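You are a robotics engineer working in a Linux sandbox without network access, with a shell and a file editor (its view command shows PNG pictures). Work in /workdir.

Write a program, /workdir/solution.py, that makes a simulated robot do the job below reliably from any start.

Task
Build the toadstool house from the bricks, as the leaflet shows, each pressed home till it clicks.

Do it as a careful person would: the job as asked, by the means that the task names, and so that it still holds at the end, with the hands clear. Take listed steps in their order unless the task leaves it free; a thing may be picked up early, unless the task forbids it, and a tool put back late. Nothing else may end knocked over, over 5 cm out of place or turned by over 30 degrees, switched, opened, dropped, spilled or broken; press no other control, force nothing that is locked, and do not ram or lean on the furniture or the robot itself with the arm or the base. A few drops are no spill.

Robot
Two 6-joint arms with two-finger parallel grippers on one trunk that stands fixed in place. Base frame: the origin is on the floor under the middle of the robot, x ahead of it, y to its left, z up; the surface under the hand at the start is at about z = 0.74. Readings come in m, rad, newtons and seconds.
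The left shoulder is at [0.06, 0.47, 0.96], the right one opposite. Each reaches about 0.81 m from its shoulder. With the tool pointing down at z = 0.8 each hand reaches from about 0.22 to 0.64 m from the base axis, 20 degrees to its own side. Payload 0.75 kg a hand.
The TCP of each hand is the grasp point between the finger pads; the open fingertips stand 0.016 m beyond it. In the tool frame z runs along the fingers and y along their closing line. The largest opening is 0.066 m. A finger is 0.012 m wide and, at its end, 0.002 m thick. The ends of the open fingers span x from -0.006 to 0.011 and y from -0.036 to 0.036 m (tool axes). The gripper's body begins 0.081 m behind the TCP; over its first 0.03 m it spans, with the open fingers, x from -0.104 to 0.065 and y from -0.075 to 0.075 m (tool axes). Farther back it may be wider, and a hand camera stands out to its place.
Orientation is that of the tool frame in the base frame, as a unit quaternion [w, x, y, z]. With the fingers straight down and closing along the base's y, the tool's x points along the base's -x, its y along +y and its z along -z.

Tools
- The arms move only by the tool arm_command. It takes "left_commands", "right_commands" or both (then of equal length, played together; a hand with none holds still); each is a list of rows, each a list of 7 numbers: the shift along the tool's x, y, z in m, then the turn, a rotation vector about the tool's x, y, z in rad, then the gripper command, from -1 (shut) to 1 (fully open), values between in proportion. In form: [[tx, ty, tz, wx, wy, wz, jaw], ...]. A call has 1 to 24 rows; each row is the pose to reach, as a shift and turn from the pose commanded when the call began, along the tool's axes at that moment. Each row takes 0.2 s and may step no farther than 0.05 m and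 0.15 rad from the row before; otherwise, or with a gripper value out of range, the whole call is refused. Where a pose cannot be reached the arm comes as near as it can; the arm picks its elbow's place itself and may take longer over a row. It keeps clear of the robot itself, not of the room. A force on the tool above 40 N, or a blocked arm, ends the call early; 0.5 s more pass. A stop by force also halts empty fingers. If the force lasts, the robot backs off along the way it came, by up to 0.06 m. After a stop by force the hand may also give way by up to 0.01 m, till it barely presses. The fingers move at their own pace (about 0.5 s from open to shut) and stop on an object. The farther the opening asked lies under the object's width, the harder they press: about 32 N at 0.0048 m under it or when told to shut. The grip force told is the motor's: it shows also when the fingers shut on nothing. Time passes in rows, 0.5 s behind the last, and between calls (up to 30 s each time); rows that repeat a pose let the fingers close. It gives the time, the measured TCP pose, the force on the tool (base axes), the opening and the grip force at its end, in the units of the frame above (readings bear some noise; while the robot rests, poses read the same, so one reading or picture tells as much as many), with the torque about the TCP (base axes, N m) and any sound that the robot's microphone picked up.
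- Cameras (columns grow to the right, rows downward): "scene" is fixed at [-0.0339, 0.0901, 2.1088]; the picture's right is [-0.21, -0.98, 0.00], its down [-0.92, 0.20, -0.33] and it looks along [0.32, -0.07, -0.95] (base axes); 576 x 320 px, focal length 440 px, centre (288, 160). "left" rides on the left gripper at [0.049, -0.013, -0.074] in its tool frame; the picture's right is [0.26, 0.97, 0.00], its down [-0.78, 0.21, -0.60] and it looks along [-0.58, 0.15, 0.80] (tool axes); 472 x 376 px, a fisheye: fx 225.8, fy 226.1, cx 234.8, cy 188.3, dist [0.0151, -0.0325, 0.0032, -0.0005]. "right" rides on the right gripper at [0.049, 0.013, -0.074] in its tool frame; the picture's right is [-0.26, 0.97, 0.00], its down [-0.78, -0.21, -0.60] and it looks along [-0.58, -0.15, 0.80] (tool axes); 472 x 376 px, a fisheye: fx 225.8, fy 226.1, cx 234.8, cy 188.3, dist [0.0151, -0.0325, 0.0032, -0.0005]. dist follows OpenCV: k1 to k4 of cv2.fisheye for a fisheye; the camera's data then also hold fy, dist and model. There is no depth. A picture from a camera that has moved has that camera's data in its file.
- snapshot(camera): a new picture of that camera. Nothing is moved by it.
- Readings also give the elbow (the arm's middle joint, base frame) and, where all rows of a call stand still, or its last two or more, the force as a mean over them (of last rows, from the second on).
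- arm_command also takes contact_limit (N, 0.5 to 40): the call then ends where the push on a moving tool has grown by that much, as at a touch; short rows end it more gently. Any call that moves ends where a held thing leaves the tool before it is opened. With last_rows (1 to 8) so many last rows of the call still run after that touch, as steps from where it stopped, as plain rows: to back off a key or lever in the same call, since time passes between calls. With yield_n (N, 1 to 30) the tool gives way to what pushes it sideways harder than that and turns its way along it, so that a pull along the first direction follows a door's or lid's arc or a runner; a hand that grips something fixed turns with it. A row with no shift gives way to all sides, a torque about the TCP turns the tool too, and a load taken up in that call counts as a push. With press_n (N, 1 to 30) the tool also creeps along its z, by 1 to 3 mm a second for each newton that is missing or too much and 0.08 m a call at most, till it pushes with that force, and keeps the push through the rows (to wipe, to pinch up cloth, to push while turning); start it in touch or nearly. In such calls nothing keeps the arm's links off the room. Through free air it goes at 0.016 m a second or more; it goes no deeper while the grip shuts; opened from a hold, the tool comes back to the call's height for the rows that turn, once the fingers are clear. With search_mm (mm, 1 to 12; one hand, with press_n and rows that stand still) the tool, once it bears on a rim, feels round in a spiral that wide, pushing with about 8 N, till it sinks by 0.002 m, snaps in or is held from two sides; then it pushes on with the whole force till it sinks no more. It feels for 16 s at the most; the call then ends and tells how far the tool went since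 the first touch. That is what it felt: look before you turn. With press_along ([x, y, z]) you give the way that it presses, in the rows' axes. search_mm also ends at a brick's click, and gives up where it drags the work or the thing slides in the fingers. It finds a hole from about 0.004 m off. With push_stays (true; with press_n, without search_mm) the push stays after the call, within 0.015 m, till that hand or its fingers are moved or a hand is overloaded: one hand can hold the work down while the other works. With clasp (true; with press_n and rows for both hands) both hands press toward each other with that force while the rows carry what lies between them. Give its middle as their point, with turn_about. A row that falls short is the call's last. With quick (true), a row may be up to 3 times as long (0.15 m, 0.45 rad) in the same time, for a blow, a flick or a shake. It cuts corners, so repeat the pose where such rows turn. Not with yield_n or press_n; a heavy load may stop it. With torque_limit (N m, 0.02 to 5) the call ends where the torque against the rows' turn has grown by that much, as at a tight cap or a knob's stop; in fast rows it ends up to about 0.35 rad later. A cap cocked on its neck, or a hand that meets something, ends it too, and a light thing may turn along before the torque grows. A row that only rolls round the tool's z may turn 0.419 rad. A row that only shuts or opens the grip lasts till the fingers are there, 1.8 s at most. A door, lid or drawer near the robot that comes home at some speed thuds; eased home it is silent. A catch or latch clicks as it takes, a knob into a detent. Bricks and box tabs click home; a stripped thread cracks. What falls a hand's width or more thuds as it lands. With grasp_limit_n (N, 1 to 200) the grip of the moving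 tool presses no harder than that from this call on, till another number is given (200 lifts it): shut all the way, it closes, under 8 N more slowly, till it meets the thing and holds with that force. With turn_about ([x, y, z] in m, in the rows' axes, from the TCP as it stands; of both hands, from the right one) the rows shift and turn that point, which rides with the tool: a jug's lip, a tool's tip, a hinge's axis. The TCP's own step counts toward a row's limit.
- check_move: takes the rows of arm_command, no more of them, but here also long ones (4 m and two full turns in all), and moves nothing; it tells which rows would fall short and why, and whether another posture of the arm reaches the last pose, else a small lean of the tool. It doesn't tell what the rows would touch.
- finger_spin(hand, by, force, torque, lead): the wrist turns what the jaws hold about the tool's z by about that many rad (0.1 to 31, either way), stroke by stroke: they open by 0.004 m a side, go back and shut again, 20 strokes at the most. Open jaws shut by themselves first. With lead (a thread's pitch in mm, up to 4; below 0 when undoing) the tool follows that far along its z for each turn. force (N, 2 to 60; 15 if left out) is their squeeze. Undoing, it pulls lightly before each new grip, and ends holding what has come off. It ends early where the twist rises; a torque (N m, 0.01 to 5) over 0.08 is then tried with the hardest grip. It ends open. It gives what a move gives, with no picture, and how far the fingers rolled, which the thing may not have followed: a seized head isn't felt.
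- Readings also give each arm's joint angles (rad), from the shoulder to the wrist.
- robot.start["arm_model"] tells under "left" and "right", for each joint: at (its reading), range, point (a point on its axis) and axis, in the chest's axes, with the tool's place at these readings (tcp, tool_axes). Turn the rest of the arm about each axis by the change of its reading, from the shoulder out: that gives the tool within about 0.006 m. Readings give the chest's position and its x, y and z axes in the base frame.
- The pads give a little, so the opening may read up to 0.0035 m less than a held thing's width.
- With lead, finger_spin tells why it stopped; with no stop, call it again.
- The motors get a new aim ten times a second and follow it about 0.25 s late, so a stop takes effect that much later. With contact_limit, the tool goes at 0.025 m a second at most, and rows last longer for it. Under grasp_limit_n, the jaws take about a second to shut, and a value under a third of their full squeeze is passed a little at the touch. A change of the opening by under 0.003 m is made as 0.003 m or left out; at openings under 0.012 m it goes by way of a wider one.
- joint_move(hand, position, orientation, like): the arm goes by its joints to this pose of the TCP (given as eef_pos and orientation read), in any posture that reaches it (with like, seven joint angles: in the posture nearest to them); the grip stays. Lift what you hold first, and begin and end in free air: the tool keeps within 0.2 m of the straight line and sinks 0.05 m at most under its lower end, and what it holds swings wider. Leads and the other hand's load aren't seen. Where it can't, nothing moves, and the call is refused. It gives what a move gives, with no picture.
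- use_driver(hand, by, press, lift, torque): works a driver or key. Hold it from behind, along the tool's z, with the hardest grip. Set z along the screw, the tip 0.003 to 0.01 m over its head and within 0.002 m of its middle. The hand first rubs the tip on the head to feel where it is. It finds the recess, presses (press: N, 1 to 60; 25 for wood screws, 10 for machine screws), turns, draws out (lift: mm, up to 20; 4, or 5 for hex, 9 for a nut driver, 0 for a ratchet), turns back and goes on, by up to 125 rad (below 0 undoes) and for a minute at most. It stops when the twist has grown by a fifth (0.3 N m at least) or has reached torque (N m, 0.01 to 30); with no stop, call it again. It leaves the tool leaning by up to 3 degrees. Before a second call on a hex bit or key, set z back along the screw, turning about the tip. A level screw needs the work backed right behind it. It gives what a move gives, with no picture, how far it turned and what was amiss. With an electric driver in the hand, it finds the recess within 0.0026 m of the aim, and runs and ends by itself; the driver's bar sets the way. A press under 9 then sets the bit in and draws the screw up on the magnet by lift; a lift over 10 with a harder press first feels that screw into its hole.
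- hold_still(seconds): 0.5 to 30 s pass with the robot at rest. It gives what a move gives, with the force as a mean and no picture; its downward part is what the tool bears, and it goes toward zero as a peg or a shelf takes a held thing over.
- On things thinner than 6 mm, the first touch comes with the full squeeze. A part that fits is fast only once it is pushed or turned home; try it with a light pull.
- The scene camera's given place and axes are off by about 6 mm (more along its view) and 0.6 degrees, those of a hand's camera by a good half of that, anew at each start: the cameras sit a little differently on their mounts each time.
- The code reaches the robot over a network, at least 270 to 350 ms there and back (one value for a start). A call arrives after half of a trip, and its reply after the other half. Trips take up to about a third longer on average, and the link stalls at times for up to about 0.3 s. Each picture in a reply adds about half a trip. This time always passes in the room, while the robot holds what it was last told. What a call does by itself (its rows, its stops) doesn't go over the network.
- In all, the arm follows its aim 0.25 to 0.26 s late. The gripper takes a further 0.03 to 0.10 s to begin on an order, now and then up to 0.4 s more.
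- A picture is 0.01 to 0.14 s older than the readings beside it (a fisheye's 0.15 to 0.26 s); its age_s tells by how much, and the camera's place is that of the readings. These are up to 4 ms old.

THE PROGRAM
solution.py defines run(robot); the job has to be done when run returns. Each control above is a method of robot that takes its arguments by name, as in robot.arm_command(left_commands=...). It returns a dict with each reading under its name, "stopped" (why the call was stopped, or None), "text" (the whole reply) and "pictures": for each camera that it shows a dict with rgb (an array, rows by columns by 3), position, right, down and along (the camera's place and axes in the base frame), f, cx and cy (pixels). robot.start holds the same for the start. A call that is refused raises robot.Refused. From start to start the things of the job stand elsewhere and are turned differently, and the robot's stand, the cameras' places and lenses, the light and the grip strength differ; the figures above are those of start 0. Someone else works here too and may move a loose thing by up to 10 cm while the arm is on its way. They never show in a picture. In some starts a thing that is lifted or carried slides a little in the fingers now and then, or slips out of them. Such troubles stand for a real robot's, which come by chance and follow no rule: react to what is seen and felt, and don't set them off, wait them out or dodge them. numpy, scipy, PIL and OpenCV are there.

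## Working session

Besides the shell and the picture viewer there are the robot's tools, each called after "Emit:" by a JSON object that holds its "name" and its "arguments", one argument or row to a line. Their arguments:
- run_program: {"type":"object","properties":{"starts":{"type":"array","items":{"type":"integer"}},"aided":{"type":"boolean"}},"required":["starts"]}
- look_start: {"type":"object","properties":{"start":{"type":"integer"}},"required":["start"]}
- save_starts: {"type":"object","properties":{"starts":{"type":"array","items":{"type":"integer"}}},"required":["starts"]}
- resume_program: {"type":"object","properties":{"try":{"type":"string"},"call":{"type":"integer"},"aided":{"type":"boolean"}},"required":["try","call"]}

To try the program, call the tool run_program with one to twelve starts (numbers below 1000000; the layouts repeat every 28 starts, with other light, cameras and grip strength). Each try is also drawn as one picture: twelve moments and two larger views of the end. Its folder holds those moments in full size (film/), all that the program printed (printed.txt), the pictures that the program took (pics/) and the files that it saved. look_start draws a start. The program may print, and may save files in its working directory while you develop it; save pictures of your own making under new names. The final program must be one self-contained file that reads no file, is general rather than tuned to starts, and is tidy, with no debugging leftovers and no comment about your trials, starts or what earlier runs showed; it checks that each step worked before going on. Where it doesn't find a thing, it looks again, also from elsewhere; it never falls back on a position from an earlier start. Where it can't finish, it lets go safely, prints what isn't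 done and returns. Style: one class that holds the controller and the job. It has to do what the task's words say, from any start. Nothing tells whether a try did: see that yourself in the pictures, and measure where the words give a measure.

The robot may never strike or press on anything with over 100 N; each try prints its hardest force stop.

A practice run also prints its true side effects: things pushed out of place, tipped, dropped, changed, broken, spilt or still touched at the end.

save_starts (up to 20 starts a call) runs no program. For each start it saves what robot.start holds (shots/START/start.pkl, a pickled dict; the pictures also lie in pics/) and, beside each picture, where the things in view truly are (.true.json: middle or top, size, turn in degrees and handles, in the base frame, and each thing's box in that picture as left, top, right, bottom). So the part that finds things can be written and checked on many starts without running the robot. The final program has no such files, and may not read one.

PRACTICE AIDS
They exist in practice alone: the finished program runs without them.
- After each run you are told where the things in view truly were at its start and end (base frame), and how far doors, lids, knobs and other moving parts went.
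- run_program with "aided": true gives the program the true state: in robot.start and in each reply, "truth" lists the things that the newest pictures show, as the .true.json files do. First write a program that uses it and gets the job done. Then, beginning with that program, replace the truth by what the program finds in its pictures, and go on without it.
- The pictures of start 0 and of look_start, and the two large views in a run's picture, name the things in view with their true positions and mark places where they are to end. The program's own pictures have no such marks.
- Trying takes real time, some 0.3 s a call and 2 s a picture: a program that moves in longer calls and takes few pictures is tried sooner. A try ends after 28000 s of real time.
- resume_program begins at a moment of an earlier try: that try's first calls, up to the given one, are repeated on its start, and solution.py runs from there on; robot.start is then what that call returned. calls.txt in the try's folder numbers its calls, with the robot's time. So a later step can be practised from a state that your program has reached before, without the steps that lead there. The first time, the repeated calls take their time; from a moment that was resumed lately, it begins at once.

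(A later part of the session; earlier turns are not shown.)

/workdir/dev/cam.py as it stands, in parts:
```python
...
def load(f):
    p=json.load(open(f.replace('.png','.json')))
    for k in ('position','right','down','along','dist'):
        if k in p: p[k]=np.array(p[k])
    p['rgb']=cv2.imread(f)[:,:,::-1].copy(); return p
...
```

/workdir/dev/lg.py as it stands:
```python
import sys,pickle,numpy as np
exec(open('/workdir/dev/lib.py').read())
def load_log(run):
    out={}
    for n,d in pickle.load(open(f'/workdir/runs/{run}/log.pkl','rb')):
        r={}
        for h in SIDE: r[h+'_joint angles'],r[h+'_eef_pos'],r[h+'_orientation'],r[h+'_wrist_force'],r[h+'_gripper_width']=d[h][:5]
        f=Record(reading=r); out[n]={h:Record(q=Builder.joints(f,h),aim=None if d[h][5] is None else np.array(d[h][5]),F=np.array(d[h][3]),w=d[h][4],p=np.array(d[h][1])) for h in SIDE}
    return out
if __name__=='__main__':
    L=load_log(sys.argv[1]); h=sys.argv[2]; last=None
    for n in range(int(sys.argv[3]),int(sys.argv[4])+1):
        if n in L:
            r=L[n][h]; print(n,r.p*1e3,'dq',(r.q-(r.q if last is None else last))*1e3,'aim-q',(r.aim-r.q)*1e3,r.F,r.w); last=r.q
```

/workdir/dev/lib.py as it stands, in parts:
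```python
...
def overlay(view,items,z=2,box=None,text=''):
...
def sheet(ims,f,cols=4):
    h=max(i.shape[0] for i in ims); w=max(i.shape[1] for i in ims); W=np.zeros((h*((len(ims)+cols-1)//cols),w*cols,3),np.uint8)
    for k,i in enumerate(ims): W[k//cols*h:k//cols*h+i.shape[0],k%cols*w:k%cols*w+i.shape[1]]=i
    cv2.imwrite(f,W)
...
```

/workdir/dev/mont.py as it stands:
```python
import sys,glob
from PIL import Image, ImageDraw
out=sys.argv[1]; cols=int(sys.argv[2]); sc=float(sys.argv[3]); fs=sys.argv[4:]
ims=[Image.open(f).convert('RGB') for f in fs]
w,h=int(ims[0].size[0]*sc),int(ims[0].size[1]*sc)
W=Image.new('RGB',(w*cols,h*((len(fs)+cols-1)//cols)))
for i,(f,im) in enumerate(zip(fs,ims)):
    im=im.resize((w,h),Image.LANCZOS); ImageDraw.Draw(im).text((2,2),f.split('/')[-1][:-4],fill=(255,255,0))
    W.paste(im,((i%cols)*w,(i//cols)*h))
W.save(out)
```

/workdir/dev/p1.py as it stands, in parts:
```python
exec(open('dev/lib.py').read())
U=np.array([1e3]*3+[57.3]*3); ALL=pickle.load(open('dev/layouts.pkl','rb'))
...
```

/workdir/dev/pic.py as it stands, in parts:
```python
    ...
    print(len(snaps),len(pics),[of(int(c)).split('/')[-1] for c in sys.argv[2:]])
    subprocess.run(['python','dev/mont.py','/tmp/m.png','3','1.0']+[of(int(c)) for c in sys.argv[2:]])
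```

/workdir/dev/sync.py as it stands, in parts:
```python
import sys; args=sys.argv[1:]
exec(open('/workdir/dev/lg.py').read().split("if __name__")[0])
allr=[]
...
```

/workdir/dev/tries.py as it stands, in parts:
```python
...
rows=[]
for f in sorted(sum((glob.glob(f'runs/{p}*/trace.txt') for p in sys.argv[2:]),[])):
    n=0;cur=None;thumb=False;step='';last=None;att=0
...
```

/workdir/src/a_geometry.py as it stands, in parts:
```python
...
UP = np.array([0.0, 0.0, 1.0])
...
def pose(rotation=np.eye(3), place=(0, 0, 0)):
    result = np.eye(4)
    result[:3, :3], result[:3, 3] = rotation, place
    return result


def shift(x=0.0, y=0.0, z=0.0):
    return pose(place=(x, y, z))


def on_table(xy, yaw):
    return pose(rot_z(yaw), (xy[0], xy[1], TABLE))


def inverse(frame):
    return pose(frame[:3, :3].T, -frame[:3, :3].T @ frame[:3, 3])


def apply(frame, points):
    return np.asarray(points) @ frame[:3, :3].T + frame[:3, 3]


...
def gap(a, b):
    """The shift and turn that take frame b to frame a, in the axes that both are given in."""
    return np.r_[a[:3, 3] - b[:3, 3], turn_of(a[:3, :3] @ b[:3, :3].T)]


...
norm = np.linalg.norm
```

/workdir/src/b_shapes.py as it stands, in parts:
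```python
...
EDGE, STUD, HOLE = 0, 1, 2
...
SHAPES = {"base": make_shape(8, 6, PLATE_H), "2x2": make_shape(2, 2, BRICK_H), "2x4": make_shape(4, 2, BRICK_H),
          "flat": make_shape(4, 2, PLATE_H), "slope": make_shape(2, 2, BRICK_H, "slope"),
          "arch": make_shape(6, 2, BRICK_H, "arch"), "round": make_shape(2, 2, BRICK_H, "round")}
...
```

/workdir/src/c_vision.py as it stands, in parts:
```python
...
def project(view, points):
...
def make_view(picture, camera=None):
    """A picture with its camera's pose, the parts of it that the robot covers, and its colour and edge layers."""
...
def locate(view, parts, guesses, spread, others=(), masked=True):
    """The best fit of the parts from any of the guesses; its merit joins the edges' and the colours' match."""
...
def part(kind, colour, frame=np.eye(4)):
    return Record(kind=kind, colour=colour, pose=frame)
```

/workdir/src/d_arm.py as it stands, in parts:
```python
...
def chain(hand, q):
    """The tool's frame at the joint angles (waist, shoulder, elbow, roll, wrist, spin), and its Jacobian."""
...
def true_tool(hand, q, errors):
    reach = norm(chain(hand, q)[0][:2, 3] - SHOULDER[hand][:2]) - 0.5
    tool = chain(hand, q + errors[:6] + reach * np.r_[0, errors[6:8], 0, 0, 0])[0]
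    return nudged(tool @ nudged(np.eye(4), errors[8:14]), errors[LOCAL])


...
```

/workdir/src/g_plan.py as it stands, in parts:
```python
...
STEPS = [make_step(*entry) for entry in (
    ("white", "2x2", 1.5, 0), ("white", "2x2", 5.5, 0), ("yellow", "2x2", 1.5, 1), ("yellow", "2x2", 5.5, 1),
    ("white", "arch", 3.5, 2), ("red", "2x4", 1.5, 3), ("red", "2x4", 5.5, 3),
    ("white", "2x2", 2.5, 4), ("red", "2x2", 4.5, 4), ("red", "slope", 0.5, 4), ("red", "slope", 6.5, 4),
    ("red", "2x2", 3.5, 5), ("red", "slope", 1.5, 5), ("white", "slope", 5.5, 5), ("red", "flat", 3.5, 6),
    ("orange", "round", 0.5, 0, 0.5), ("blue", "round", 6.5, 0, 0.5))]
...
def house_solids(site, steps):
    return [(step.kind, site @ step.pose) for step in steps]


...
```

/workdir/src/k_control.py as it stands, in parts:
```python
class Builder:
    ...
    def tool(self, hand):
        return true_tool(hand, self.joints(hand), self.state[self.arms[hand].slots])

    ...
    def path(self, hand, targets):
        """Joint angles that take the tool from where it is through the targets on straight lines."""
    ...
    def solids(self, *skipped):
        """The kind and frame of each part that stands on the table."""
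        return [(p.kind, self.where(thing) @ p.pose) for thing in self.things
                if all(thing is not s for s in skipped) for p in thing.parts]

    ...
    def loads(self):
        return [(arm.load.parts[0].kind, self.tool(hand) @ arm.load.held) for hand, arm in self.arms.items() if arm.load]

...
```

```bash
cd /workdir; cat src/c_vision.py; ls runs/022_start4/pics | head -30
```

```text
# ---------------------------------------------------------------- pictures

HUES = {"red": (0, 26), "orange": (-49, 20), "yellow": (-86, 17), "green": (-153, 35), "blue": (122, 35)}
COLOURS = list(HUES) + ["white"]


def given_pose(picture):
    u, _, v = np.linalg.svd(np.stack([picture["right"], picture["down"], picture["along"]], 1))
    return pose(u @ v, picture["position"])


def project(view, points):
    lens, local = view.lens, apply(inverse(view.pose), points)
    if "dist" not in lens:
        return local[..., :2] / local[..., 2:] * lens["f"] + (lens["cx"], lens["cy"])
    radius = np.hypot(local[..., 0], local[..., 1]) + 1e-12
    angle = np.arctan2(radius, local[..., 2])
    scale = angle * np.polyval(np.r_[lens["dist"][::-1], 1], np.minimum(angle, 1.5) ** 2) / radius
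    return local[..., :2] * scale[..., None] * (lens["f"], lens["fy"]) + (lens["cx"], lens["cy"])


def unproject(view, pixels, height):
    """Where the sight lines of the pixels meet the level plane at this height."""
    lens = view.lens
    flat = (np.asarray(pixels, float) - (lens["cx"], lens["cy"])) / (lens["f"], lens.get("fy", lens["f"]))
    way = np.concatenate([flat, np.ones_like(flat[..., :1])], -1)
    if "dist" in lens:
        angle = radius = norm(flat, axis=-1, keepdims=True) + 1e-12
        for _ in range(5):
            angle = np.minimum(radius / np.polyval(np.r_[lens["dist"][::-1], 1], angle ** 2), 1.5)
        way = np.concatenate([flat / radius * np.sin(angle), np.cos(angle)], -1)
    way = way @ view.pose[:3, :3].T
    return view.pose[:3, 3] + way * (height - view.pose[2, 3]) / np.minimum(way[..., 2:], -1e-3)


def lookup(layer, pixels):
    rows = np.clip(pixels[..., 1] + 0.5, 0, layer.shape[0] - 1).astype(int)
    return layer[rows, np.clip(pixels[..., 0] + 0.5, 0, layer.shape[1] - 1).astype(int)]


def make_view(picture, camera=None):
    """A picture with its camera's pose, the parts of it that the robot covers, and its colour and edge layers."""
    view = Record(lens=picture, pose=given_pose(picture) if camera is None else camera)
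    image = view.image = cv2.GaussianBlur(picture["rgb"].astype(np.float32), (0, 0), 0.7)
    top, low = image.max(2), image.min(2)
    pixels = grid(np.arange(image.shape[1], step=4), np.arange(image.shape[0], step=4))
    floor = unproject(view, pixels, TABLE)
    plain = lookup((low > 70) & (low > 0.5 * top), pixels)
    work = plain & (np.abs(floor[:, :2] - (0.43, 0.03)) < (0.17, 0.5)).all(1)
    table = view.table = np.median(lookup(image, pixels[work if work.sum() > 200 else plain | ~plain.any()]), 0) + 1
    dark = (top < min(105, 0.52 * table.max())) & (top - low < 14 + 0.15 * top)
    dark = cv2.morphologyEx(dark.astype(np.uint8), cv2.MORPH_OPEN, np.ones((3, 3), np.uint8))
    _, labels, stats, _ = cv2.connectedComponentsWithStats(dark)
    robot = (stats[:, 4] > 600)[labels] & (labels > 0)
    view.clear = cv2.dilate(robot.astype(np.uint8), np.ones((7, 7), np.uint8)) == 0
    view.clear[:3] = view.clear[-3:] = view.clear[:, :3] = view.clear[:, -3:] = False
    logs = np.log(image / table + 0.06)
    redness, blueness = logs[..., 0] - logs[..., 1], logs[..., 2] - logs[..., 1]
    chroma, hue = np.hypot(redness, blueness), np.degrees(np.arctan2(blueness, redness))
    strong = np.clip((chroma - 0.3) / 0.25, 0, 1)
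    layers = [strong * (np.abs((hue - middle + 180) % 360 - 180) < half) for middle, half in HUES.values()]
    view.pale = (0.9 * blueness - 0.4 * redness) * (1 - strong)
    layers.append(np.clip(view.pale / 0.11, 0, 1))
    view.colours = np.stack(layers, 2).astype(np.float32)
    gx, gy = (cv2.Sobel(image, cv2.CV_32F, *order) / 8 for order in ((1, 0), (0, 1)))
    power = (gx * gx + gy * gy).sum(2, keepdims=True)
    view.grain = np.stack([(gx * gx - gy * gy).sum(2), 2 * (gx * gy).sum(2)], 2) / (power + 5.0 ** 2)
    return view


def unhidden(view, points, solids, through=False):
    keep = np.ones(len(points), bool)
    for kind, frame in solids:
        keep[keep] = ~hides(SHAPES[kind], frame, points[keep], view.pose[:3, 3], through)
    return keep


def visible_edges(view, parts, frame, others, masked=True):
    """Rows of point, direction and role, in the frame's axes, of the parts' edges that the camera can see."""
    edges = np.vstack([np.c_[apply(p.pose, e[:, :3]), e[:, 3:6] @ p.pose[:3, :3].T, e[:, 6]]
                       for p in parts for e in [SHAPES[p.kind].edges]])
    if masked:
        edges = edges[lookup(view.clear, project(view, apply(frame, edges[:, :3])))]
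    return edges[unhidden(view, apply(frame, edges[:, :3]), [(p.kind, frame @ p.pose) for p in parts] + list(others))]


def across(view, frame, edges):
    """The edge samples in the room and in the picture, and their normals there (inward on a circle)."""
    points = apply(frame, edges[:, :3])
    pixels = project(view, points)
    along = project(view, points + 1e-4 * edges[:, 3:6] @ frame[:3, :3].T) - pixels
    return points, pixels, along[:, ::-1] * (1, -1) / (norm(along, axis=1, keepdims=True) + 1e-12)


def edge_offsets(view, pixels, normals, roles, reach):
    """How far along its normal each sample's edge lies in the picture, and how much to trust that."""
    steps = span(reach + 0.5, 0.5)
    at = (pixels[:, None] + steps[:, None] * normals[:, None]).astype(np.float32)
    profile = cv2.remap(view.image, at[..., 0], at[..., 1], cv2.INTER_LINEAR, borderMode=cv2.BORDER_REPLICATE)
    slope, steps = profile[:, 2:] - profile[:, :-2], steps[1:-1]
    signed = slope.sum(2) / np.sqrt(3) * np.where(roles == HOLE, -1, 1)[:, None]
    power = np.where(roles[:, None] == EDGE, norm(slope, axis=2), signed.clip(0))
    left, middle, right = power[:, :-2], power[:, 1:-1], power[:, 2:]
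    merit = ((middle >= left) & (middle > right)) * np.sqrt(middle) * np.exp(-0.72 * (steps[1:-1] / reach) ** 2)
    best = (np.arange(len(pixels)), merit.argmax(1))
    left, middle, right = left[best], middle[best], right[best]
    offsets = steps[1:-1][best[1]] + 0.25 * (left - right) / np.minimum(left - 2 * middle + right, -1e-6)
    return offsets.clip(-reach, reach), (merit[best] > 0) * middle ** 2 / (middle ** 2 + 8.0 ** 2)


def fit_edges(view, edges_at, frame, spread, reaches=(4, 3, 2, 2, 1.5)):
    """Moves the frame till its edges lie on those of the picture; spread is its doubt along and about its axes."""
    start, edges = frame, None
    axes = np.kron(np.eye(2), start[:3, :3])
    prior = axes @ np.diag(np.asarray(spread, float) ** -2) @ axes.T
    for index, reach in enumerate(reaches):
        edges = edges_at(frame) if index % 2 == 0 else edges
        if len(edges) < 12:
            return Record(pose=start, match=0.0, count=0, information=np.zeros((6, 6)))
        points, pixels, normals = across(view, frame, edges)
        offsets, trust = edge_offsets(view, pixels, normals, edges[:, 6], reach)
        rates = np.stack([((project(view, points + 1e-5 * d) - pixels) * normals).sum(1) * 1e5 for d in np.eye(3)], 1)
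        rates = np.c_[rates, np.cross(points - frame[:3, 3], rates)]
        step = np.zeros(6)
        for power in (1, 1, 2, 2):
            weights = trust / (1 + ((offsets - rates @ step) / (0.25 * reach)) ** 2) ** power
            information = rates.T @ (rates * weights[:, None])
            step = np.linalg.solve(information + prior, rates.T @ (weights * offsets) - prior @ gap(frame, start))
        frame = nudged(frame, step)
    match = float(np.mean(trust * (np.abs(offsets - rates @ step) < 0.8)))
    return Record(pose=frame, match=match, count=len(edges), information=information)


def colour_samples(view, parts, frame, others):
    """Points, in the frame's axes, that should show a part's colour (weight above 0) or should not (below 0)."""
    points, colours, weights = [], [], []
    solids = [(p.kind, frame @ p.pose) for p in parts]
    for index, part in enumerate(parts):
        shape = SHAPES[part.kind]
        rest = solids[:index] + solids[index + 1:] + list(others)
        inner, ring = apply(part.pose, shape.inner), apply(part.pose, shape.ring)
        inner = inner[unhidden(view, apply(frame, inner), rest)]
        ring = ring[unhidden(view, apply(frame, ring), solids + list(others), through=True)]
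        for chosen, sign in ((inner, 1.0), (ring, -1.0)):
            points.append(chosen)
            colours += [COLOURS.index(part.colour)] * len(chosen)
            weights += [sign] * len(chosen)
    return np.vstack(points), np.array(colours, int), np.array(weights)


def colour_score(view, samples, frame, moves):
    """For each shift of the frame: the share of right colour within the outline, less that just outside it."""
    points, colours, signs = samples
    pixels = project(view, apply(frame, points) + moves[:, None])
    shown = np.take_along_axis(lookup(view.colours, pixels), colours[None, :, None], 2)[..., 0]
    clear = lookup(view.clear, pixels)
    inside, outside = (((shown * clear) @ side) / np.maximum(clear @ side, 0.35 * side.sum() + 1)
                       for side in (1.0 * (signs > 0), 1.0 * (signs < 0)))
    return inside - outside


def thinned(count, most):
    return np.random.default_rng(0).permutation(count)[:most]


def search(view, parts, guess, reach, yaws, others=(), keep=2):
    """The likeliest frames within reach of the guess, turned by any of the yaws, by colour and run of the edges."""
    step = max(0.002, reach / 12)
    moves = grid(span(reach, step), span(reach, step), [0])
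    blur = 0.5 * step * view.lens["f"] / norm(guess[:3, 3] - view.pose[:3, 3])
    grain = cv2.GaussianBlur(view.grain * view.clear[..., None], (0, 0), max(blur, 0.5))
    found = []
    for yaw in yaws:
        frame = pose(rot_z(yaw) @ guess[:3, :3], guess[:3, 3])
        edges = visible_edges(view, parts, frame, others, masked=False)
        points, _, normals = across(view, frame, edges[thinned(len(edges), 260)])
        doubled = np.c_[normals[:, 0] ** 2 - normals[:, 1] ** 2, 2 * normals.prod(1)]
        score = (lookup(grain, project(view, points + moves[:, None])) * doubled).sum(2).mean(1)
        samples = colour_samples(view, parts, frame, others)
        score += 0.6 * colour_score(view, [s[thinned(len(s), 260)] for s in samples], frame, moves)
        found += [(score[i], moves[i], yaw) for i in np.argsort(-score)[:12]]
    best = []
    for _, move, yaw in sorted(found, key=lambda entry: -entry[0]):
        if len(best) < keep and all(norm(move - m) > 3 * step or abs(yaw - y) > 0.4 for m, y in best):
            best.append((move, yaw))
    return [pose(rot_z(yaw) @ guess[:3, :3], guess[:3, 3] + move) for move, yaw in best]


def locate(view, parts, guesses, spread, others=(), masked=True):
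    """The best fit of the parts from any of the guesses; its merit joins the edges' and the colours' match."""
    def edges_at(frame):
        return visible_edges(view, parts, frame, others, masked)

    fits = [fit_edges(view, edges_at, guess, spread, (5, 4, 3, 3, 2, 2, 1.5)) for guess in guesses]
    for fit in fits:
        fit.colour = colour_score(view, colour_samples(view, parts, fit.pose, others), fit.pose, np.zeros((1, 3)))[0]
        fit.merit = fit.match + 0.5 * fit.colour
    return max(fits, key=lambda fit: fit.merit)


def part(kind, colour, frame=np.eye(4)):
    return Record(kind=kind, colour=colour, pose=frame)
595_left.json
595_left.png
598_left.json
598_left.png
604_left.json
604_left.png
606_left.json
606_left.png
611_left.json
611_left.png
613_left.json
613_left.png
615_left.json
615_left.png
617_left.json
617_left.png
620_left.json
620_left.png
622_left.json
622_left.png
624_left.json
624_left.png
```

```bash
cd /workdir; cat dev/pic.py; cat runs/022_start4/pics/606_left.json | head -c 900; cat > /tmp/r.py <<'E'
exec(open('dev/lib.py').read())
import zlib
from PIL import Image
def pic(f):
    j=json.load(open(f.replace('.png','.json'))); j['rgb']=np.array(Image.open(f).convert('RGB')); return j
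b=Record(**pickle.loads(zlib.decompress(open('runs/017_start4/ck_540.bin','rb').read())))
mount=b.arms['left'].mount; ims=[]
for n in (604,606,611,613):
    p=pic(f'runs/022_start4/pics/{n}_left.png'); v=make_view(p); tool=v.pose@inverse(mount)
    held=inverse(STEPS[-1].grasps[0])
    for d in (0,-0.002):
        way=apply(tool,held[:3,3])-v.pose[:3,3]; way/=norm(way)
        f=locate(v,[part('round','blue')],[shift(*(d*way))@tool@held],[0.003,0.003,0.003,0.002,0.002,0.01],masked=False)
        print(n,d,gap(inverse(tool)@f.pose,held)*([1e3]*3+[57]*3),round(f.match,2), np.sqrt(np.diag(np.linalg.inv(f.information[:3,:3])))*1e3)
    c=project(v,apply(f.pose,[0,0,0.012]))
    ims.append(overlay(v,[([part('round','blue')],f.pose,(),False)],6,(c[0]-55,c[1]-60,c[0]+55,c[1]+60)))
sheet(ims[:2],'/tmp/m.png',2)
E
python /tmp/r.py
```

```text
"""pic.py run call [call...] -> montage of the pictures taken at these calls"""
import sys,glob,subprocess
run=sys.argv[1]; snaps=[int(l.split()[0]) for l in open(f'runs/{run}/calls.txt') if 'snapshot' in l]
pics=[p for p in sorted(glob.glob(f'runs/{run}/pics/*.png'),key=lambda p:int(p.split('/')[-1].split('_')[0])) if not p.split('/')[-1].startswith('000_')]
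def of(c): return pics[max(i for i,s in enumerate(snaps) if s<=c)]
if __name__=='__main__':
    print(len(snaps),len(pics),[of(int(c)).split('/')[-1] for c in sys.argv[2:]])
    subprocess.run(['python','dev/mont.py','/tmp/m.png','3','1.0']+[of(int(c)) for c in sys.argv[2:]])
{"position": [0.2942, 0.0956, 0.8223], "right": [0.0665, 0.996, -0.0592], "down": [0.4064, 0.0272, 0.9133], "along": [0.9113, -0.0848, -0.4029], "f": 225.8, "cx": 234.8, "cy": 188.3, "fy": 226.1, "dist": [0.0151, -0.0325, 0.0032, -0.0005], "model": "fisheye", "age_s": 0.207}604 0 [ 1.4  0.2 -1.9 -0.   0.   0. ] 0.25 [0.7 0.2 0.5]
604 -0.002 [ 1.7 -0.1 -2.6  0.   0.   0. ] 0.24 [0.6 0.2 0.5]
606 0 [ 1.   0.8 -1.   0.  -0.   0. ] 0.25 [0.6 0.2 0.4]
606 -0.002 [ 1.6 -0.  -2.8  0.   0.   0. ] 0.25 [0.7 0.2 0.5]
611 0 [ 1.   0.8 -0.9  0.   0.  -0. ] 0.28 [0.5 0.2 0.4]
611 -0.002 [ 1.7 -0.  -3.1  0.   0.   0. ] 0.24 [0.6 0.2 0.5]
613 0 [ 1.4  0.2 -1.6  0.   0.   0. ] 0.26 [0.6 0.2 0.4]
613 -0.002 [ 1.5  0.3 -2.2 -0.   0.   0. ] 0.26 [0.6 0.2 0.4]
```

View /tmp/m.png

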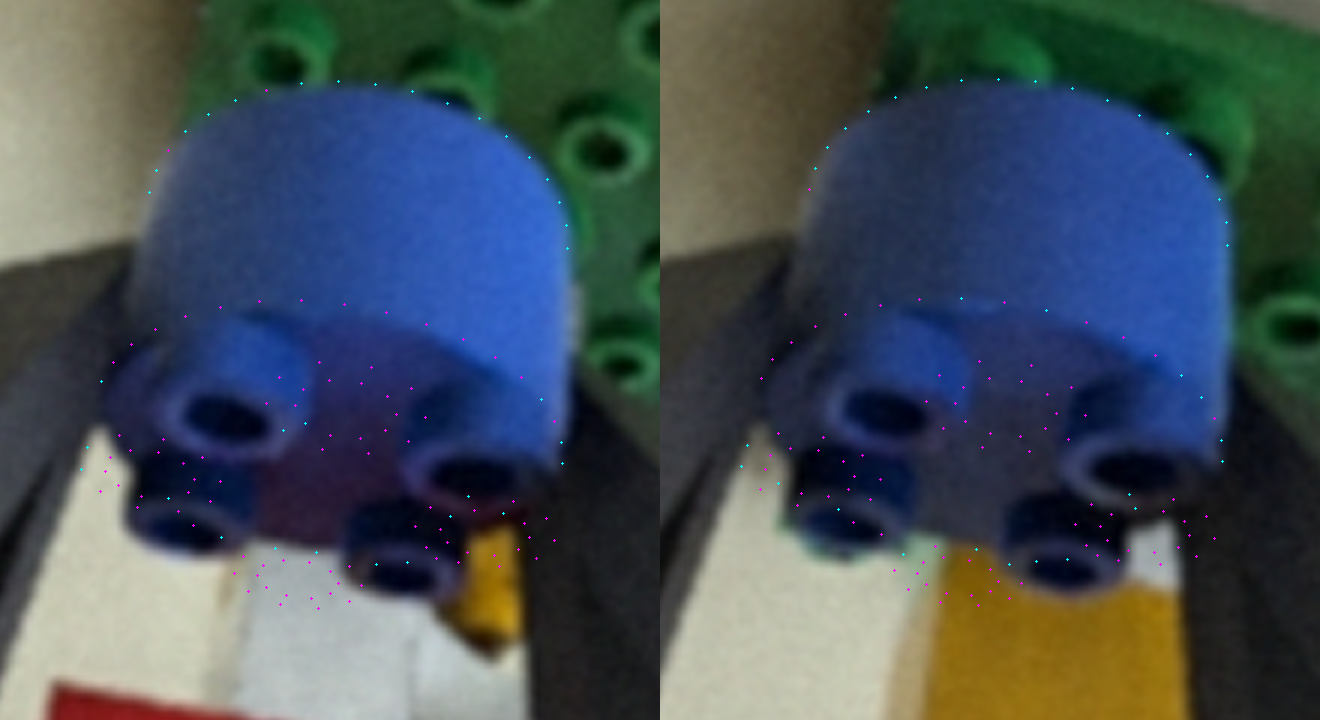

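```bash
cd /workdir; python - <<'E'
s=open('/tmp/r.py').read()
s=s.replace("    held=inverse(STEPS[-1].grasps[0])\n","    held=max((inverse(g) for g in STEPS[-1].grasps),key=lambda h:locate(v,[part('round','blue')],[tool@h],[0.003,0.003,0.003,0.002,0.002,0.01],masked=False).match)\n")
open('/tmp/r.py','w').write(s)
E
python /tmp/r.py
```

```text
604 0 [ 1.   0.7 -1.8  0.  -0.  -0. ] 0.45 [0.6 0.1 0.4]
604 -0.002 [ 1.4  0.4 -2.4 -0.   0.  -0. ] 0.47 [0.6 0.2 0.4]
606 0 [ 1.   0.6 -1.6 -0.   0.  -0. ] 0.46 [0.6 0.1 0.4]
606 -0.002 [ 1.2  0.5 -1.9 -0.   0.  -0. ] 0.46 [0.5 0.2 0.3]
611 0 [ 1.1  0.5 -1.5  0.   0.   0. ] 0.44 [0.5 0.2 0.3]
611 -0.002 [ 1.2  0.4 -1.8  0.   0.   0. ] 0.43 [0.5 0.2 0.3]
613 0 [ 1.3  0.5 -1.8  0.   0.   0. ] 0.45 [0.5 0.2 0.3]
613 -0.002 [ 1.4  0.4 -2.3  0.   0.   0. ] 0.45 [0.5 0.2 0.3]
```

View /tmp/m.png

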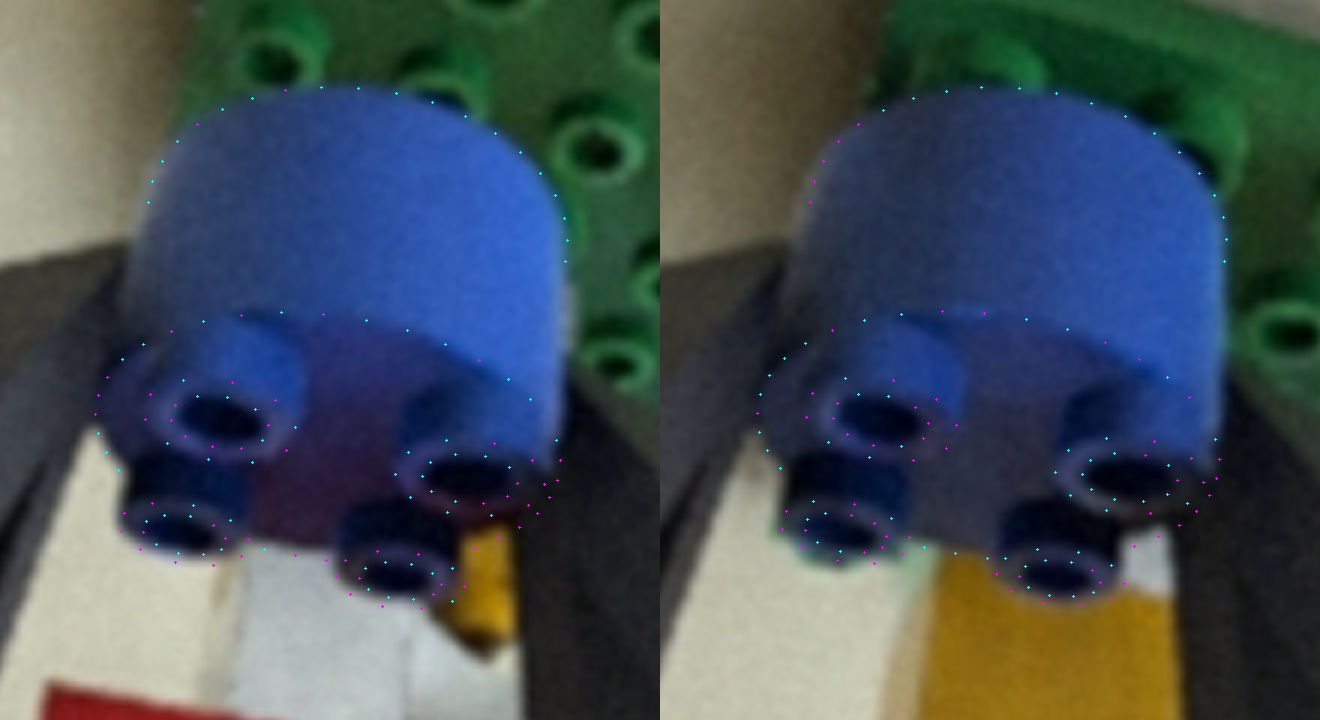

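```bash
cd /workdir; export OMP_NUM_THREADS=1 OPENBLAS_NUM_THREADS=1; cat > /tmp/r2.py <<'E'
exec(open('/workdir/dev/lg.py').read().split("if __name__")[0])
import zlib
from PIL import Image
def pic(f):
    j=json.load(open(f.replace('.png','.json'))); j['rgb']=np.array(Image.open(f).convert('RGB')); return j
out=[]
for run in sorted(glob.glob('runs/01[67]*')):
    T=open(run+'/trace.txt').read().split('\n'); L=load_log(run.split('/')[-1]) if os.path.exists(run+'/log.pkl') else None
    snaps=[int(l.split()[0]) for l in open(f'{run}/calls.txt') if 'snapshot' in l]
    pics=[p for p in sorted(glob.glob(f'{run}/pics/*.png'),key=lambda p:int(p.split('/')[-1].split('_')[0])) if not p.split('/')[-1].startswith('000_')]
    for l in T:
        if L and ('STEP 17' in l or 'FINAL' in l):
            n=int(l.split('|')[0])
            if n not in snaps: continue
            b=Record(**pickle.loads(zlib.decompress(open(f'{run}/ck_{n}.bin','rb').read())))
            step=b.house.parts[-1]
            if step.kind!='round': continue
            h=b.hand; q=L[max(k for k in L if k<=n)][h].q; arm=b.arms[h]
            v=make_view(pic(pics[snaps.index(n)]),true_tool(h,q,b.state[arm.slots])@arm.mount)
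            H=on_table(b.state[b.house.slots[:2]],b.state[b.house.slots[2]])
            H=locate(v,b.house.parts,[H],[0.002]*3+[0.01]*3).pose; S=H@step.pose
            way=S[:3,3]+0.012*UP-v.pose[:3,3]; dist=norm(way); way/=dist
            r=[]
            for d in (0.002,0,-0.002):
                f=locate(v,[part('round',step.colour)],[shift(*(d*way))@S],[0.003,0.003,0.003,0.002,0.002,0.01],masked=False)
                r.append((gap(f.pose,S)[:3]@way*1e3,f.match))
            print(run[5:],step.colour,'dist %.0f'%(dist*1e3),' '.join('%.1f(%.2f)'%x for x in r)); out.append([x[0] for x in r])
print(np.mean(out,0),np.std(out,0))
E
python /tmp/r2.py
```

```text
016_start0 orange dist 130 1.5(0.70) 1.2(0.72) 0.8(0.72)
016_start0 blue dist 132 1.5(0.58) 1.0(0.57) 0.6(0.57)
016_start11 orange dist 134 1.5(0.66) 1.2(0.66) 1.0(0.67)
016_start11 blue dist 133 1.5(0.55) 1.0(0.54) 0.4(0.54)
016_start12 orange dist 129 1.5(0.74) 1.2(0.73) 1.0(0.75)
016_start12 blue dist 130 1.2(0.68) 1.1(0.67) 0.3(0.63)
016_start18 orange dist 136 1.3(0.71) 1.0(0.71) 0.6(0.72)
016_start18 blue dist 135 1.8(0.60) 1.4(0.59) 1.0(0.59)
016_start2 orange dist 138 1.8(0.66) 1.5(0.66) 0.9(0.70)
016_start21 orange dist 131 1.5(0.75) 1.3(0.73) 1.0(0.75)
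016_start21 blue dist 126 1.2(0.68) 0.5(0.68) -0.0(0.65)
016_start3 orange dist 132 1.2(0.71) 1.0(0.73) 0.7(0.73)
016_start3 blue dist 133 1.9(0.68) 1.5(0.69) 0.9(0.70)
016_start7 orange dist 127 1.2(0.60) 0.9(0.59) 0.7(0.60)
016_start7 blue dist 126 1.1(0.64) 0.7(0.64) 0.6(0.65)
017_start13 orange dist 136 1.2(0.70) 0.9(0.70) 0.6(0.67)
017_start13 blue dist 139 1.3(0.71) 0.7(0.69) 0.1(0.66)
017_start14 orange dist 140 1.8(0.74) 1.4(0.74) 1.0(0.73)
017_start14 blue dist 142 1.1(0.65) 0.5(0.64) 0.0(0.65)
017_start2 orange dist 139 1.7(0.73) 1.0(0.70) 0.7(0.68)
017_start2 blue dist 135 1.6(0.60) 1.1(0.60) 0.5(0.58)
017_start24 orange dist 129 1.4(0.74) 1.0(0.75) 0.7(0.73)
017_start24 blue dist 129 1.6(0.78) 1.3(0.78) 0.9(0.75)
017_start26 orange dist 135 1.5(0.60) 1.1(0.59) 0.9(0.61)
017_start26 blue dist 132 0.9(0.52) 0.4(0.51) 0.1(0.49)
017_start4 orange dist 135 1.2(0.56) 0.9(0.58) 0.5(0.57)
017_start4 blue dist 131 1.0(0.52) 0.4(0.49) 0.1(0.47)
017_start6 orange dist 127 1.4(0.76) 1.0(0.78) 0.7(0.78)
017_start6 blue dist 126 1.6(0.71) 1.3(0.73) 1.0(0.72)
017_start8 orange dist 133 1.0(0.59) 0.7(0.58) 0.4(0.55)
017_start8 blue dist 132 0.8(0.57) 0.8(0.55) 0.2(0.54)
017_start9 orange dist 131 1.5(0.76) 1.1(0.77) 0.8(0.75)
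017_start9 blue dist 133 1.5(0.71) 1.1(0.72) 0.7(0.71)
[1.4 1.  0.6] [0.3 0.3 0.3]
```

```bash
cd /workdir; export OMP_NUM_THREADS=1 OPENBLAS_NUM_THREADS=1; cat > /tmp/r3.py <<'E'
exec(open('/workdir/dev/lg.py').read().split("if __name__")[0])
import zlib
from PIL import Image
def pic(f):
    j=json.load(open(f.replace('.png','.json'))); j['rgb']=np.array(Image.open(f).convert('RGB')); return j
C=[]
for run in sorted(glob.glob('runs/01[67]*')):
    T=open(run+'/trace.txt').read().split('\n'); L=load_log(run.split('/')[-1]) if os.path.exists(run+'/log.pkl') else None
    snaps=[int(l.split()[0]) for l in open(f'{run}/calls.txt') if 'snapshot' in l]
    pics=[p for p in sorted(glob.glob(f'{run}/pics/*.png'),key=lambda p:int(p.split('/')[-1].split('_')[0])) if not p.split('/')[-1].startswith('000_')]
    for l in T:
        if L and ('STEP' in l or 'FINAL' in l):
            n=int(l.split('|')[0])
            if n not in snaps: continue
            b=Record(**pickle.loads(zlib.decompress(open(f'{run}/ck_{n}.bin','rb').read())))
            step=b.house.parts[-1]
            if step.kind=='base' or (step.kind!='round' and '016' in run): continue
            h=b.hand; q=L[max(k for k in L if k<=n)][h].q; arm=b.arms[h]
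            v=make_view(pic(pics[snaps.index(n)]),true_tool(h,q,b.state[arm.slots])@arm.mount)
            H=on_table(b.state[b.house.slots[:2]],b.state[b.house.slots[2]])
            H=locate(v,b.house.parts,[H],[0.002]*3+[0.01]*3).pose
            C.append((len(b.house.parts)-1,v,step,H@step.pose,house_solids(H,b.house.parts[:-1])))
def test(C):
    out=[]
    for k,v,step,S,oth in C:
        way=S[:3,3]+0.012*UP-v.pose[:3,3]; dist=norm(way); way/=dist; r=[]
        for d in (0.0015,-0.0015):
            g=shift(*(d*way))@S
            for _ in range(2):
                f=locate(v,[part(step.kind,step.colour)],[g],[0.003,0.003,0.003,0.002,0.002,0.01],oth,masked=False); g=f.pose
                r.append(gap(f.pose,S)[:3]@way*1e3)
        out.append(r+[f.match,dist*1e3])
    return np.mean(out,0),np.std(out,0)
np.set_printoptions(precision=2)
for k in range(1,18): print(k,STEPS[k-1].colour,STEPS[k-1].kind,*test([c for c in C if c[0]==k]))
E0=SHAPES['round'].edges.copy()
for dr in (0.1,0.2,0.3):
    e=E0.copy(); m=e[:,6]==EDGE; e[m,:2]*=1-dr/15.9; SHAPES['round'].edges=e; SHAPES['round'].solids[0][:16,3]=-0.985*(15.9-dr)/1e3
    print(dr,*test([c for c in C if c[0]>15]))
E
python /tmp/r3.py
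```

```text
1 white 2x2 [ -0.33  -0.44  -0.5   -0.45   0.84 132.59] [0.49 0.52 0.5  0.51 0.05 4.03]
2 white 2x2 [ -0.28  -0.38  -0.49  -0.39   0.76 132.73] [0.5  0.54 0.52 0.54 0.08 3.79]
3 yellow 2x2 [  0.12  -0.05  -0.23  -0.12   0.85 132.66] [0.39 0.48 0.48 0.53 0.07 3.98]
4 yellow 2x2 [  0.09  -0.03  -0.2   -0.1    0.79 132.68] [0.34 0.44 0.39 0.41 0.06 3.23]
5 white arch [ -0.19  -0.23  -0.26  -0.23   0.71 131.09] [0.2  0.2  0.22 0.21 0.09 5.2 ]
6 red 2x4 [  0.08  -0.01  -0.09  -0.03   0.85 133.68] [0.22 0.23 0.27 0.26 0.06 4.12]
7 red 2x4 [  0.88   0.86   0.7    0.84   0.79 132.01] [0.45 0.48 0.44 0.48 0.07 4.27]
8 white 2x2 [ -0.49  -0.64  -0.71  -0.66   0.82 132.82] [0.47 0.49 0.47 0.49 0.06 4.26]
9 red 2x2 [  0.11  -0.02  -0.26  -0.09   0.79 133.11] [0.24 0.27 0.2  0.25 0.07 4.02]
10 red slope [  0.94   0.85   0.38   0.76   0.87 133.84] [0.48 0.55 0.36 0.49 0.04 4.29]
11 red slope [  1.82   1.88   1.21   1.58   0.72 146.12] [ 0.73  0.86  1.11  1.26  0.23 43.23]
12 red 2x2 [  0.71   0.63   0.42   0.59   0.78 133.22] [0.17 0.21 0.16 0.23 0.07 4.07]
13 red slope [  1.64   1.67   1.11   1.6    0.7  133.99] [0.69 0.79 0.61 0.78 0.06 4.72]
14 white slope [ -0.31  -0.61  -0.78  -0.69   0.75 136.41] [0.33 0.4  0.35 0.39 0.07 6.3 ]
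15 red flat [  0.66   0.61   0.43   0.59   0.77 128.58] [0.42 0.5  0.36 0.46 0.06 4.3 ]
16 orange round [  1.52   1.58   0.31   1.08   0.67 132.96] [0.55 0.76 0.42 0.63 0.07 3.89]
17 blue round [  1.44   1.47   0.05   0.66   0.62 132.03] [0.32 0.48 0.3  0.32 0.08 4.13]
0.1 [  1.34   1.28   0.02   0.62   0.65 132.51] [0.44 0.63 0.37 0.53 0.09 4.04]
0.2 [  1.21   1.1   -0.18   0.25   0.66 132.51] [0.53 0.74 0.27 0.51 0.08 4.04]
0.3 [  0.97   0.75  -0.5   -0.21   0.67 132.51] [0.66 0.88 0.3  0.5  0.08 4.04]
```

```bash
cd /workdir; cat > /tmp/h.py <<'E'
import re,glob,numpy as np
np.set_printoptions(precision=1,suppress=True,linewidth=200)
def nums(s): return [np.array(m.replace(',',' ').split(),float) for m in re.findall(r'\[([-\d\., e]+)\]',s)]
for f in sorted(glob.glob('runs/01[67]*/trace.txt')):
    R=[];B=[];kind=None;fresh=False;cur=None
    for l in open(f):
        w=l.split()
        if len(w)<2: continue
        if w[1]=='STEP': kind=w[4]
        if w[1]=='gripped': cur=[]
        if w[1]=='held' and cur is not None: cur.append(nums(l)[0])
        if w[1]=='TRY' and cur:
            (R if kind=='round' else B).append(np.r_[np.sum(cur,0)[:3],nums(l)[0][2]/10]); cur=None
    if R: print(f[5:-10],'box',np.median(B,0),np.std(B,0),'round',*R)
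E
python /tmp/h.py
```

```text
016_start0 box [-0.1 -0.2 -0.7  3.2] [0.9 0.1 0.9 0.4] round [ 0.1 -0.2 -0.4  1.8] [ 0.3 -0.1 -0.5  2.3]
016_start11 box [-0.2  0.1 -0.4  3.4] [0.4 0.1 1.3 0.8] round [-0.2  0.2 -0.3  2.3] [-0.3 -0.2 -0.4  2.7]
016_start12 box [-0.2  0.  -0.4  2.7] [0.4 0.1 0.8 0.7] round [0.2 0.  0.6 2.1] [ 0.6  0.2 -0.1  1.6]
016_start18 box [ 0.  -0.2 -0.3  2.9] [0.4 0.1 1.2 0.6] round [ 0.3 -0.3 -0.6  2. ] [ 0.1 -0.2 -0.4  2.1]
016_start2 box [-0.4  0.2 -0.4  2.8] [0.3 0.1 0.6 0.6] round [ 0.   0.4 -0.1  2.5] [ 0.2  0.7 -0.6  2.8]
016_start21 box [-0.2  0.1 -0.4  3.1] [0.5 0.1 0.5 0.9] round [0.2 0.3 0.7 2.3] [-0.2  0.5 -0.4  1.8]
016_start3 box [0.2 0.2 0.1 2.7] [0.4 0.1 0.6 1. ] round [-0.3  0.3  0.6  2. ] [ 0.1  0.3 -0.1  2.2]
016_start7 box [ 0.   0.1 -0.1  2.5] [0.3 0.1 0.7 0.9] round [-0.3  0.4 -0.3  2.6] [ 0.7  0.5 -0.5  3.4]
017_start13 box [-0.1  0.1 -0.1  2.8] [0.6 0.  0.5 0.5] round [-0.5  0.4 -1.2  2.5] [ 0.3  0.2 -0.5  2.5]
017_start14 box [-0.1  0.1 -0.3  2.4] [0.3 0.1 0.7 0.5] round [0.4 0.2 0.  3.5] [-0.1  0.2  0.1  1.9]
017_start2 box [-0.2  0.2 -0.5  2.7] [0.4 0.1 0.6 0.5] round [-0.2  0.4  0.2  3.6] [ 0.7  0.5 -4.5  3.6]
017_start24 box [ 0.1  0.  -0.6  2.7] [0.5 0.  0.5 0.7] round [-0.2  0.1  0.6  2.5] [0.1 0.  0.3 2.4]
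017_start26 box [ 0.1  0.1 -0.7  3.1] [0.4 0.1 1.3 1.1] round [-0.3 -0.1  0.   0.9] [-0.1  0.3  0.2  2.1]
017_start4 box [-0.1  0.1 -0.4  3.2] [0.7 0.1 0.8 0.7] round [0.3 0.2 1.3 2.8] [ 0.5  0.8 -0.6  2.8] [ 0.2  0.8 -1.   3.1] [ 0.3  0.6 -0.8  2.7] [ 0.6  0.6 -0.8  2.7] [ 0.9  0.6 -1.2  3.6] [-0.1  0.7 -1.4  3.1]
017_start6 box [-0.3  0.1 -0.6  3.2] [0.6 0.1 0.9 0.5] round [ 1.   0.3 -1.7  3.9] [ 0.3  0.3 -0.5  2.9]
017_start8 box [ 0.   0.1 -0.4  3.8] [0.5 0.1 0.9 0.8] round [ 0.7  0.3 -0.8  3.2] [1.2 0.5 1.2 2.9] [0.  0.5 0.1 3.7] [0.2 0.4 0.2 3.4] [-0.3  0.3  0.2  4.1]
017_start9 box [-0.1  0.1 -0.5  3. ] [0.4 0.1 0.7 0.6] round [ 0.4  0.3 -0.7  3.4] [-0.8  0.2 -0.1  3. ]
```

```bash
cd /workdir; cat > /tmp/s.py <<'E'
import sys; A=sys.argv[1:]
exec(open('/workdir/dev/lg.py').read().split("if __name__")[0])
L=load_log(A[0]); h=A[1]; last=None
for n in range(int(A[2]),int(A[3])+1):
    if n in L:
        r=L[n][h]
        if last is not None: print(n,'daim',(r.aim-last.aim)*1e3,'dq',(r.q-last.q)*1e3,'aim-q',(r.aim-r.q)*1e3,'pose gap',gap(chain(h,r.aim)[0],chain(h,r.q)[0])*1e3)
        else: print(r.q*57.3)
        last=r
E
python /tmp/s.py 017_start4 left 629 645; grep SITE runs/017_start8/trace.txt | tail -1;  python /tmp/s.py 017_start8 right 750 766; python dev/tries.py none 017 016
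```

```text
[-58.9  30.6 102.7  41.3  33.5 -73. ]
631 daim [ -4.9  92.2  -3.3  67.2 -52.5 -77.5] dq [ -1.5  55.8   1.4  59.  -42.2 -72.1] aim-q [ -2.   -3.2  -0.9  17.   -5.3 -15.3] pose gap [  1.1  -2.6   2.7  -9.4 -10.3  -3.6]
633 daim [  1.9  -6.7  -3.3   9.7  -6.9 -10.3] dq [-0.3  2.  -1.5 11.1 -6.8 -9.8] aim-q [  0.1 -11.8  -2.7  15.7  -5.3 -15.7] pose gap [  2.9  -3.8   7.4 -19.1 -14.7  -0.1]
634 daim [-0.3  1.9 -1.5 -1.5 10.4 15. ] dq [ 0.   0.1 -0.2 10.3  0.3  3.4] aim-q [ -0.2 -10.   -4.1   3.8   4.8  -4.1] pose gap [ 2.1 -2.   6.2 -8.6 -9.6  3. ]
635 daim [  0.    0.1  -0.2  -3.6   2.1 -12.8] dq [  0.3   0.1  -0.4 -12.5   3.2  -3.5] aim-q [ -0.5 -10.   -3.9  12.8   3.7 -13.4] pose gap [  2.7  -2.3   6.6 -10.6 -13.7   3.8]
636 daim [ 0.3  0.1 -0.4  1.1 -3.7 12.7] dq [-0.   0.1 -0.8 -3.8  1.5 11.9] aim-q [ -0.1 -10.   -3.5  17.7  -1.5 -12.6] pose gap [  3.1  -3.1   6.7 -12.6 -16.1  -2.6]
637 daim [-0.   0.1 -0.8 -1.9  1.5 -8.1] dq [ 0.2 -0.1 -0.5  2.1 -0.  -3.1] aim-q [ -0.3  -9.7  -3.8  13.7   0.  -17.7] pose gap [  2.7  -2.9   6.5 -15.3 -13.4   5.2]
638 daim [ 0.2 -0.1 -0.5 -1.6 -0.  17. ] dq [-0.3  0.8 -1.3 -1.9  2.  10.4] aim-q [  0.1 -10.7  -3.   14.   -2.  -11.1] pose gap [  2.8  -3.    6.8 -13.8 -14.1  -1.3]
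639 daim [ -0.3   0.8  -1.3  -1.7   2.  -13.2] dq [  0.7  -0.3  -0.5   4.2   2.5 -14. ] aim-q [ -0.8  -9.6  -3.7   8.1  -2.5 -10.3] pose gap [  2.   -3.5   6.2 -15.6 -10.6   1. ]
640 daim [ 0.7 -0.3 -0.5 -7.9 -6.5  9.6] dq [-0.8  0.9 -1.2 -9.6 -0.3 10.6] aim-q [  0.6 -10.8  -3.    9.8  -8.6 -11.3] pose gap [  2.5  -4.2   6.7 -21.3 -11.3  -0.9]
641 daim [-0.8  1.  -1.2  4.4  8.6 10.6] dq [-0.1 -0.  -0.3 -1.8 -0.2 10.3] aim-q [ -0.   -9.9  -4.   16.    0.2 -11. ] pose gap [  3.1  -2.9   6.7 -11.3 -15.6  -1.9]
642 daim [ -0.1  -0.   -0.3  -0.3  -0.2 -15.6] dq [ -0.    0.   -0.3   2.    2.8 -10.2] aim-q [ -0.1  -9.9  -3.9  13.7  -2.8 -16.4] pose gap [  2.8  -3.5   6.7 -17.3 -13.6   2.9]
643 daim [-0.   0.1 -0.3 -0.4  2.8 15.7] dq [ 0.   0.4 -1.2 -0.1  2.4  7. ] aim-q [ -0.2 -10.3  -3.1  13.5  -2.4  -7.7] pose gap [  2.6  -3.2   6.6 -12.4 -14.   -4.3]
644 daim [  0.   25.5  -1.2 -13.2   2.4   7. ] dq [ 0.1  8.7 -1.1 -6.7  1.7  7.3] aim-q [-0.2  6.5 -3.1  6.9 -1.7 -8. ] pose gap [ 0.5 -0.5 -2.   0.  -1.6  0.9]
645 daim [  0.1  12.6  14.2 -63.3   4.2   7.3] dq [  1.7   4.2  -0.5 -38.1   1.3  -4.1] aim-q [ -1.8  14.8  11.6 -18.2   1.2   3.4] pose gap [ -6.2   6.1 -11.   18.9  23.9   9.2]
46| SITE left [369.7 -39.  740. ] [  0.    0.  -17.7] [400.  80. 740.] [  -0.    -0.  -167.6] 13.7 False
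[  0.7 -20.9 121.2  -1.2  79.   -3. ]
752 daim [0. 0. 0. 0. 0. 0.] dq [0. 0. 0. 0. 0. 0.] aim-q [ -2.8 -16.1   7.5   0.1 -12.3   7.3] pose gap [ -0.2  -0.7   1.8   0.5 -21.   -9.8]
754 daim [0. 0. 0. 0. 0. 0.] dq [0. 0. 0. 0. 0. 0.] aim-q [ -2.8 -16.1   7.5   0.1 -12.3   7.3] pose gap [ -0.2  -0.7   1.8   0.5 -21.   -9.8]
755 daim [0. 0. 0. 0. 0. 0.] dq [0. 0. 0. 0. 0. 0.] aim-q [ -2.8 -16.1   7.5   0.1 -12.3   7.3] pose gap [ -0.2  -0.7   1.8   0.5 -21.   -9.8]
756 daim [0. 0. 0. 0. 0. 0.] dq [0. 0. 0. 0. 0. 0.] aim-q [ -2.8 -16.1   7.5   0.1 -12.3   7.3] pose gap [ -0.2  -0.7   1.8   0.5 -21.   -9.8]
757 daim [0. 0. 0. 0. 0. 0.] dq [0. 0. 0. 0. 0. 0.] aim-q [ -2.8 -16.1   7.5   0.1 -12.3   7.3] pose gap [ -0.2  -0.7   1.8   0.5 -21.   -9.8]
758 daim [0. 0. 0. 0. 0. 0.] dq [0. 0. 0. 0. 0. 0.] aim-q [ -2.8 -16.1   7.5   0.1 -12.3   7.3] pose gap [ -0.2  -0.7   1.8   0.5 -21.   -9.8]
759 daim [0. 0. 0. 0. 0. 0.] dq [0. 0. 0. 0. 0. 0.] aim-q [ -2.8 -16.1   7.5   0.1 -12.3   7.3] pose gap [ -0.2  -0.7   1.8   0.5 -21.   -9.8]
760 daim [0. 0. 0. 0. 0. 0.] dq [0. 0. 0. 0. 0. 0.] aim-q [ -2.8 -16.1   7.5   0.1 -12.3   7.3] pose gap [ -0.2  -0.7   1.8   0.5 -21.   -9.8]
761 daim [0. 0. 0. 0. 0. 0.] dq [0. 0. 0. 0. 0. 0.] aim-q [ -2.8 -16.1   7.5   0.1 -12.3   7.3] pose gap [ -0.2  -0.7   1.8   0.5 -21.   -9.8]
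762 daim [0. 0. 0. 0. 0. 0.] dq [0. 0. 0. 0. 0. 0.] aim-q [ -2.8 -16.1   7.5   0.1 -12.3   7.3] pose gap [ -0.2  -0.7   1.8   0.5 -21.   -9.8]
763 daim [0. 0. 0. 0. 0. 0.] dq [0. 0. 0. 0. 0. 0.] aim-q [ -2.8 -16.1   7.5   0.1 -12.3   7.3] pose gap [ -0.2  -0.7   1.8   0.5 -21.   -9.8]
764 daim [0. 0. 0. 0. 0. 0.] dq [0. 0. 0. 0. 0. 0.] aim-q [ -2.8 -16.1   7.5   0.1 -12.3   7.3] pose gap [ -0.2  -0.7   1.8   0.5 -21.   -9.8]
765 daim [0. 0. 0. 0. 0. 0.] dq [0. 0. 0. 0. 0. 0.] aim-q [ -2.8 -16.1   7.5   0.1 -12.3   7.3] pose gap [ -0.2  -0.7   1.8   0.5 -21.   -9.8]
766 daim [0. 0. 0. 0. 0. 0.] dq [0. 0. 0. 0. 0. 0.] aim-q [ -2.8 -16.1   7.5   0.1 -12.3   7.3] pose gap [ -0.2  -0.7   1.8   0.5 -21.   -9.8]
[(0.3, 90, 85), (0.5, 107, 92), (0.7, 87, 71), (0.9, 53, 39), (1.2, 44, 18), (1.6, 17, 7), (9, 35, 6)]
first try ok 0.8 settles [ 2 35 69 62 54 48 36 25 65 10  7 20] stops 10 thumbs 19 thumb clicks 6
```

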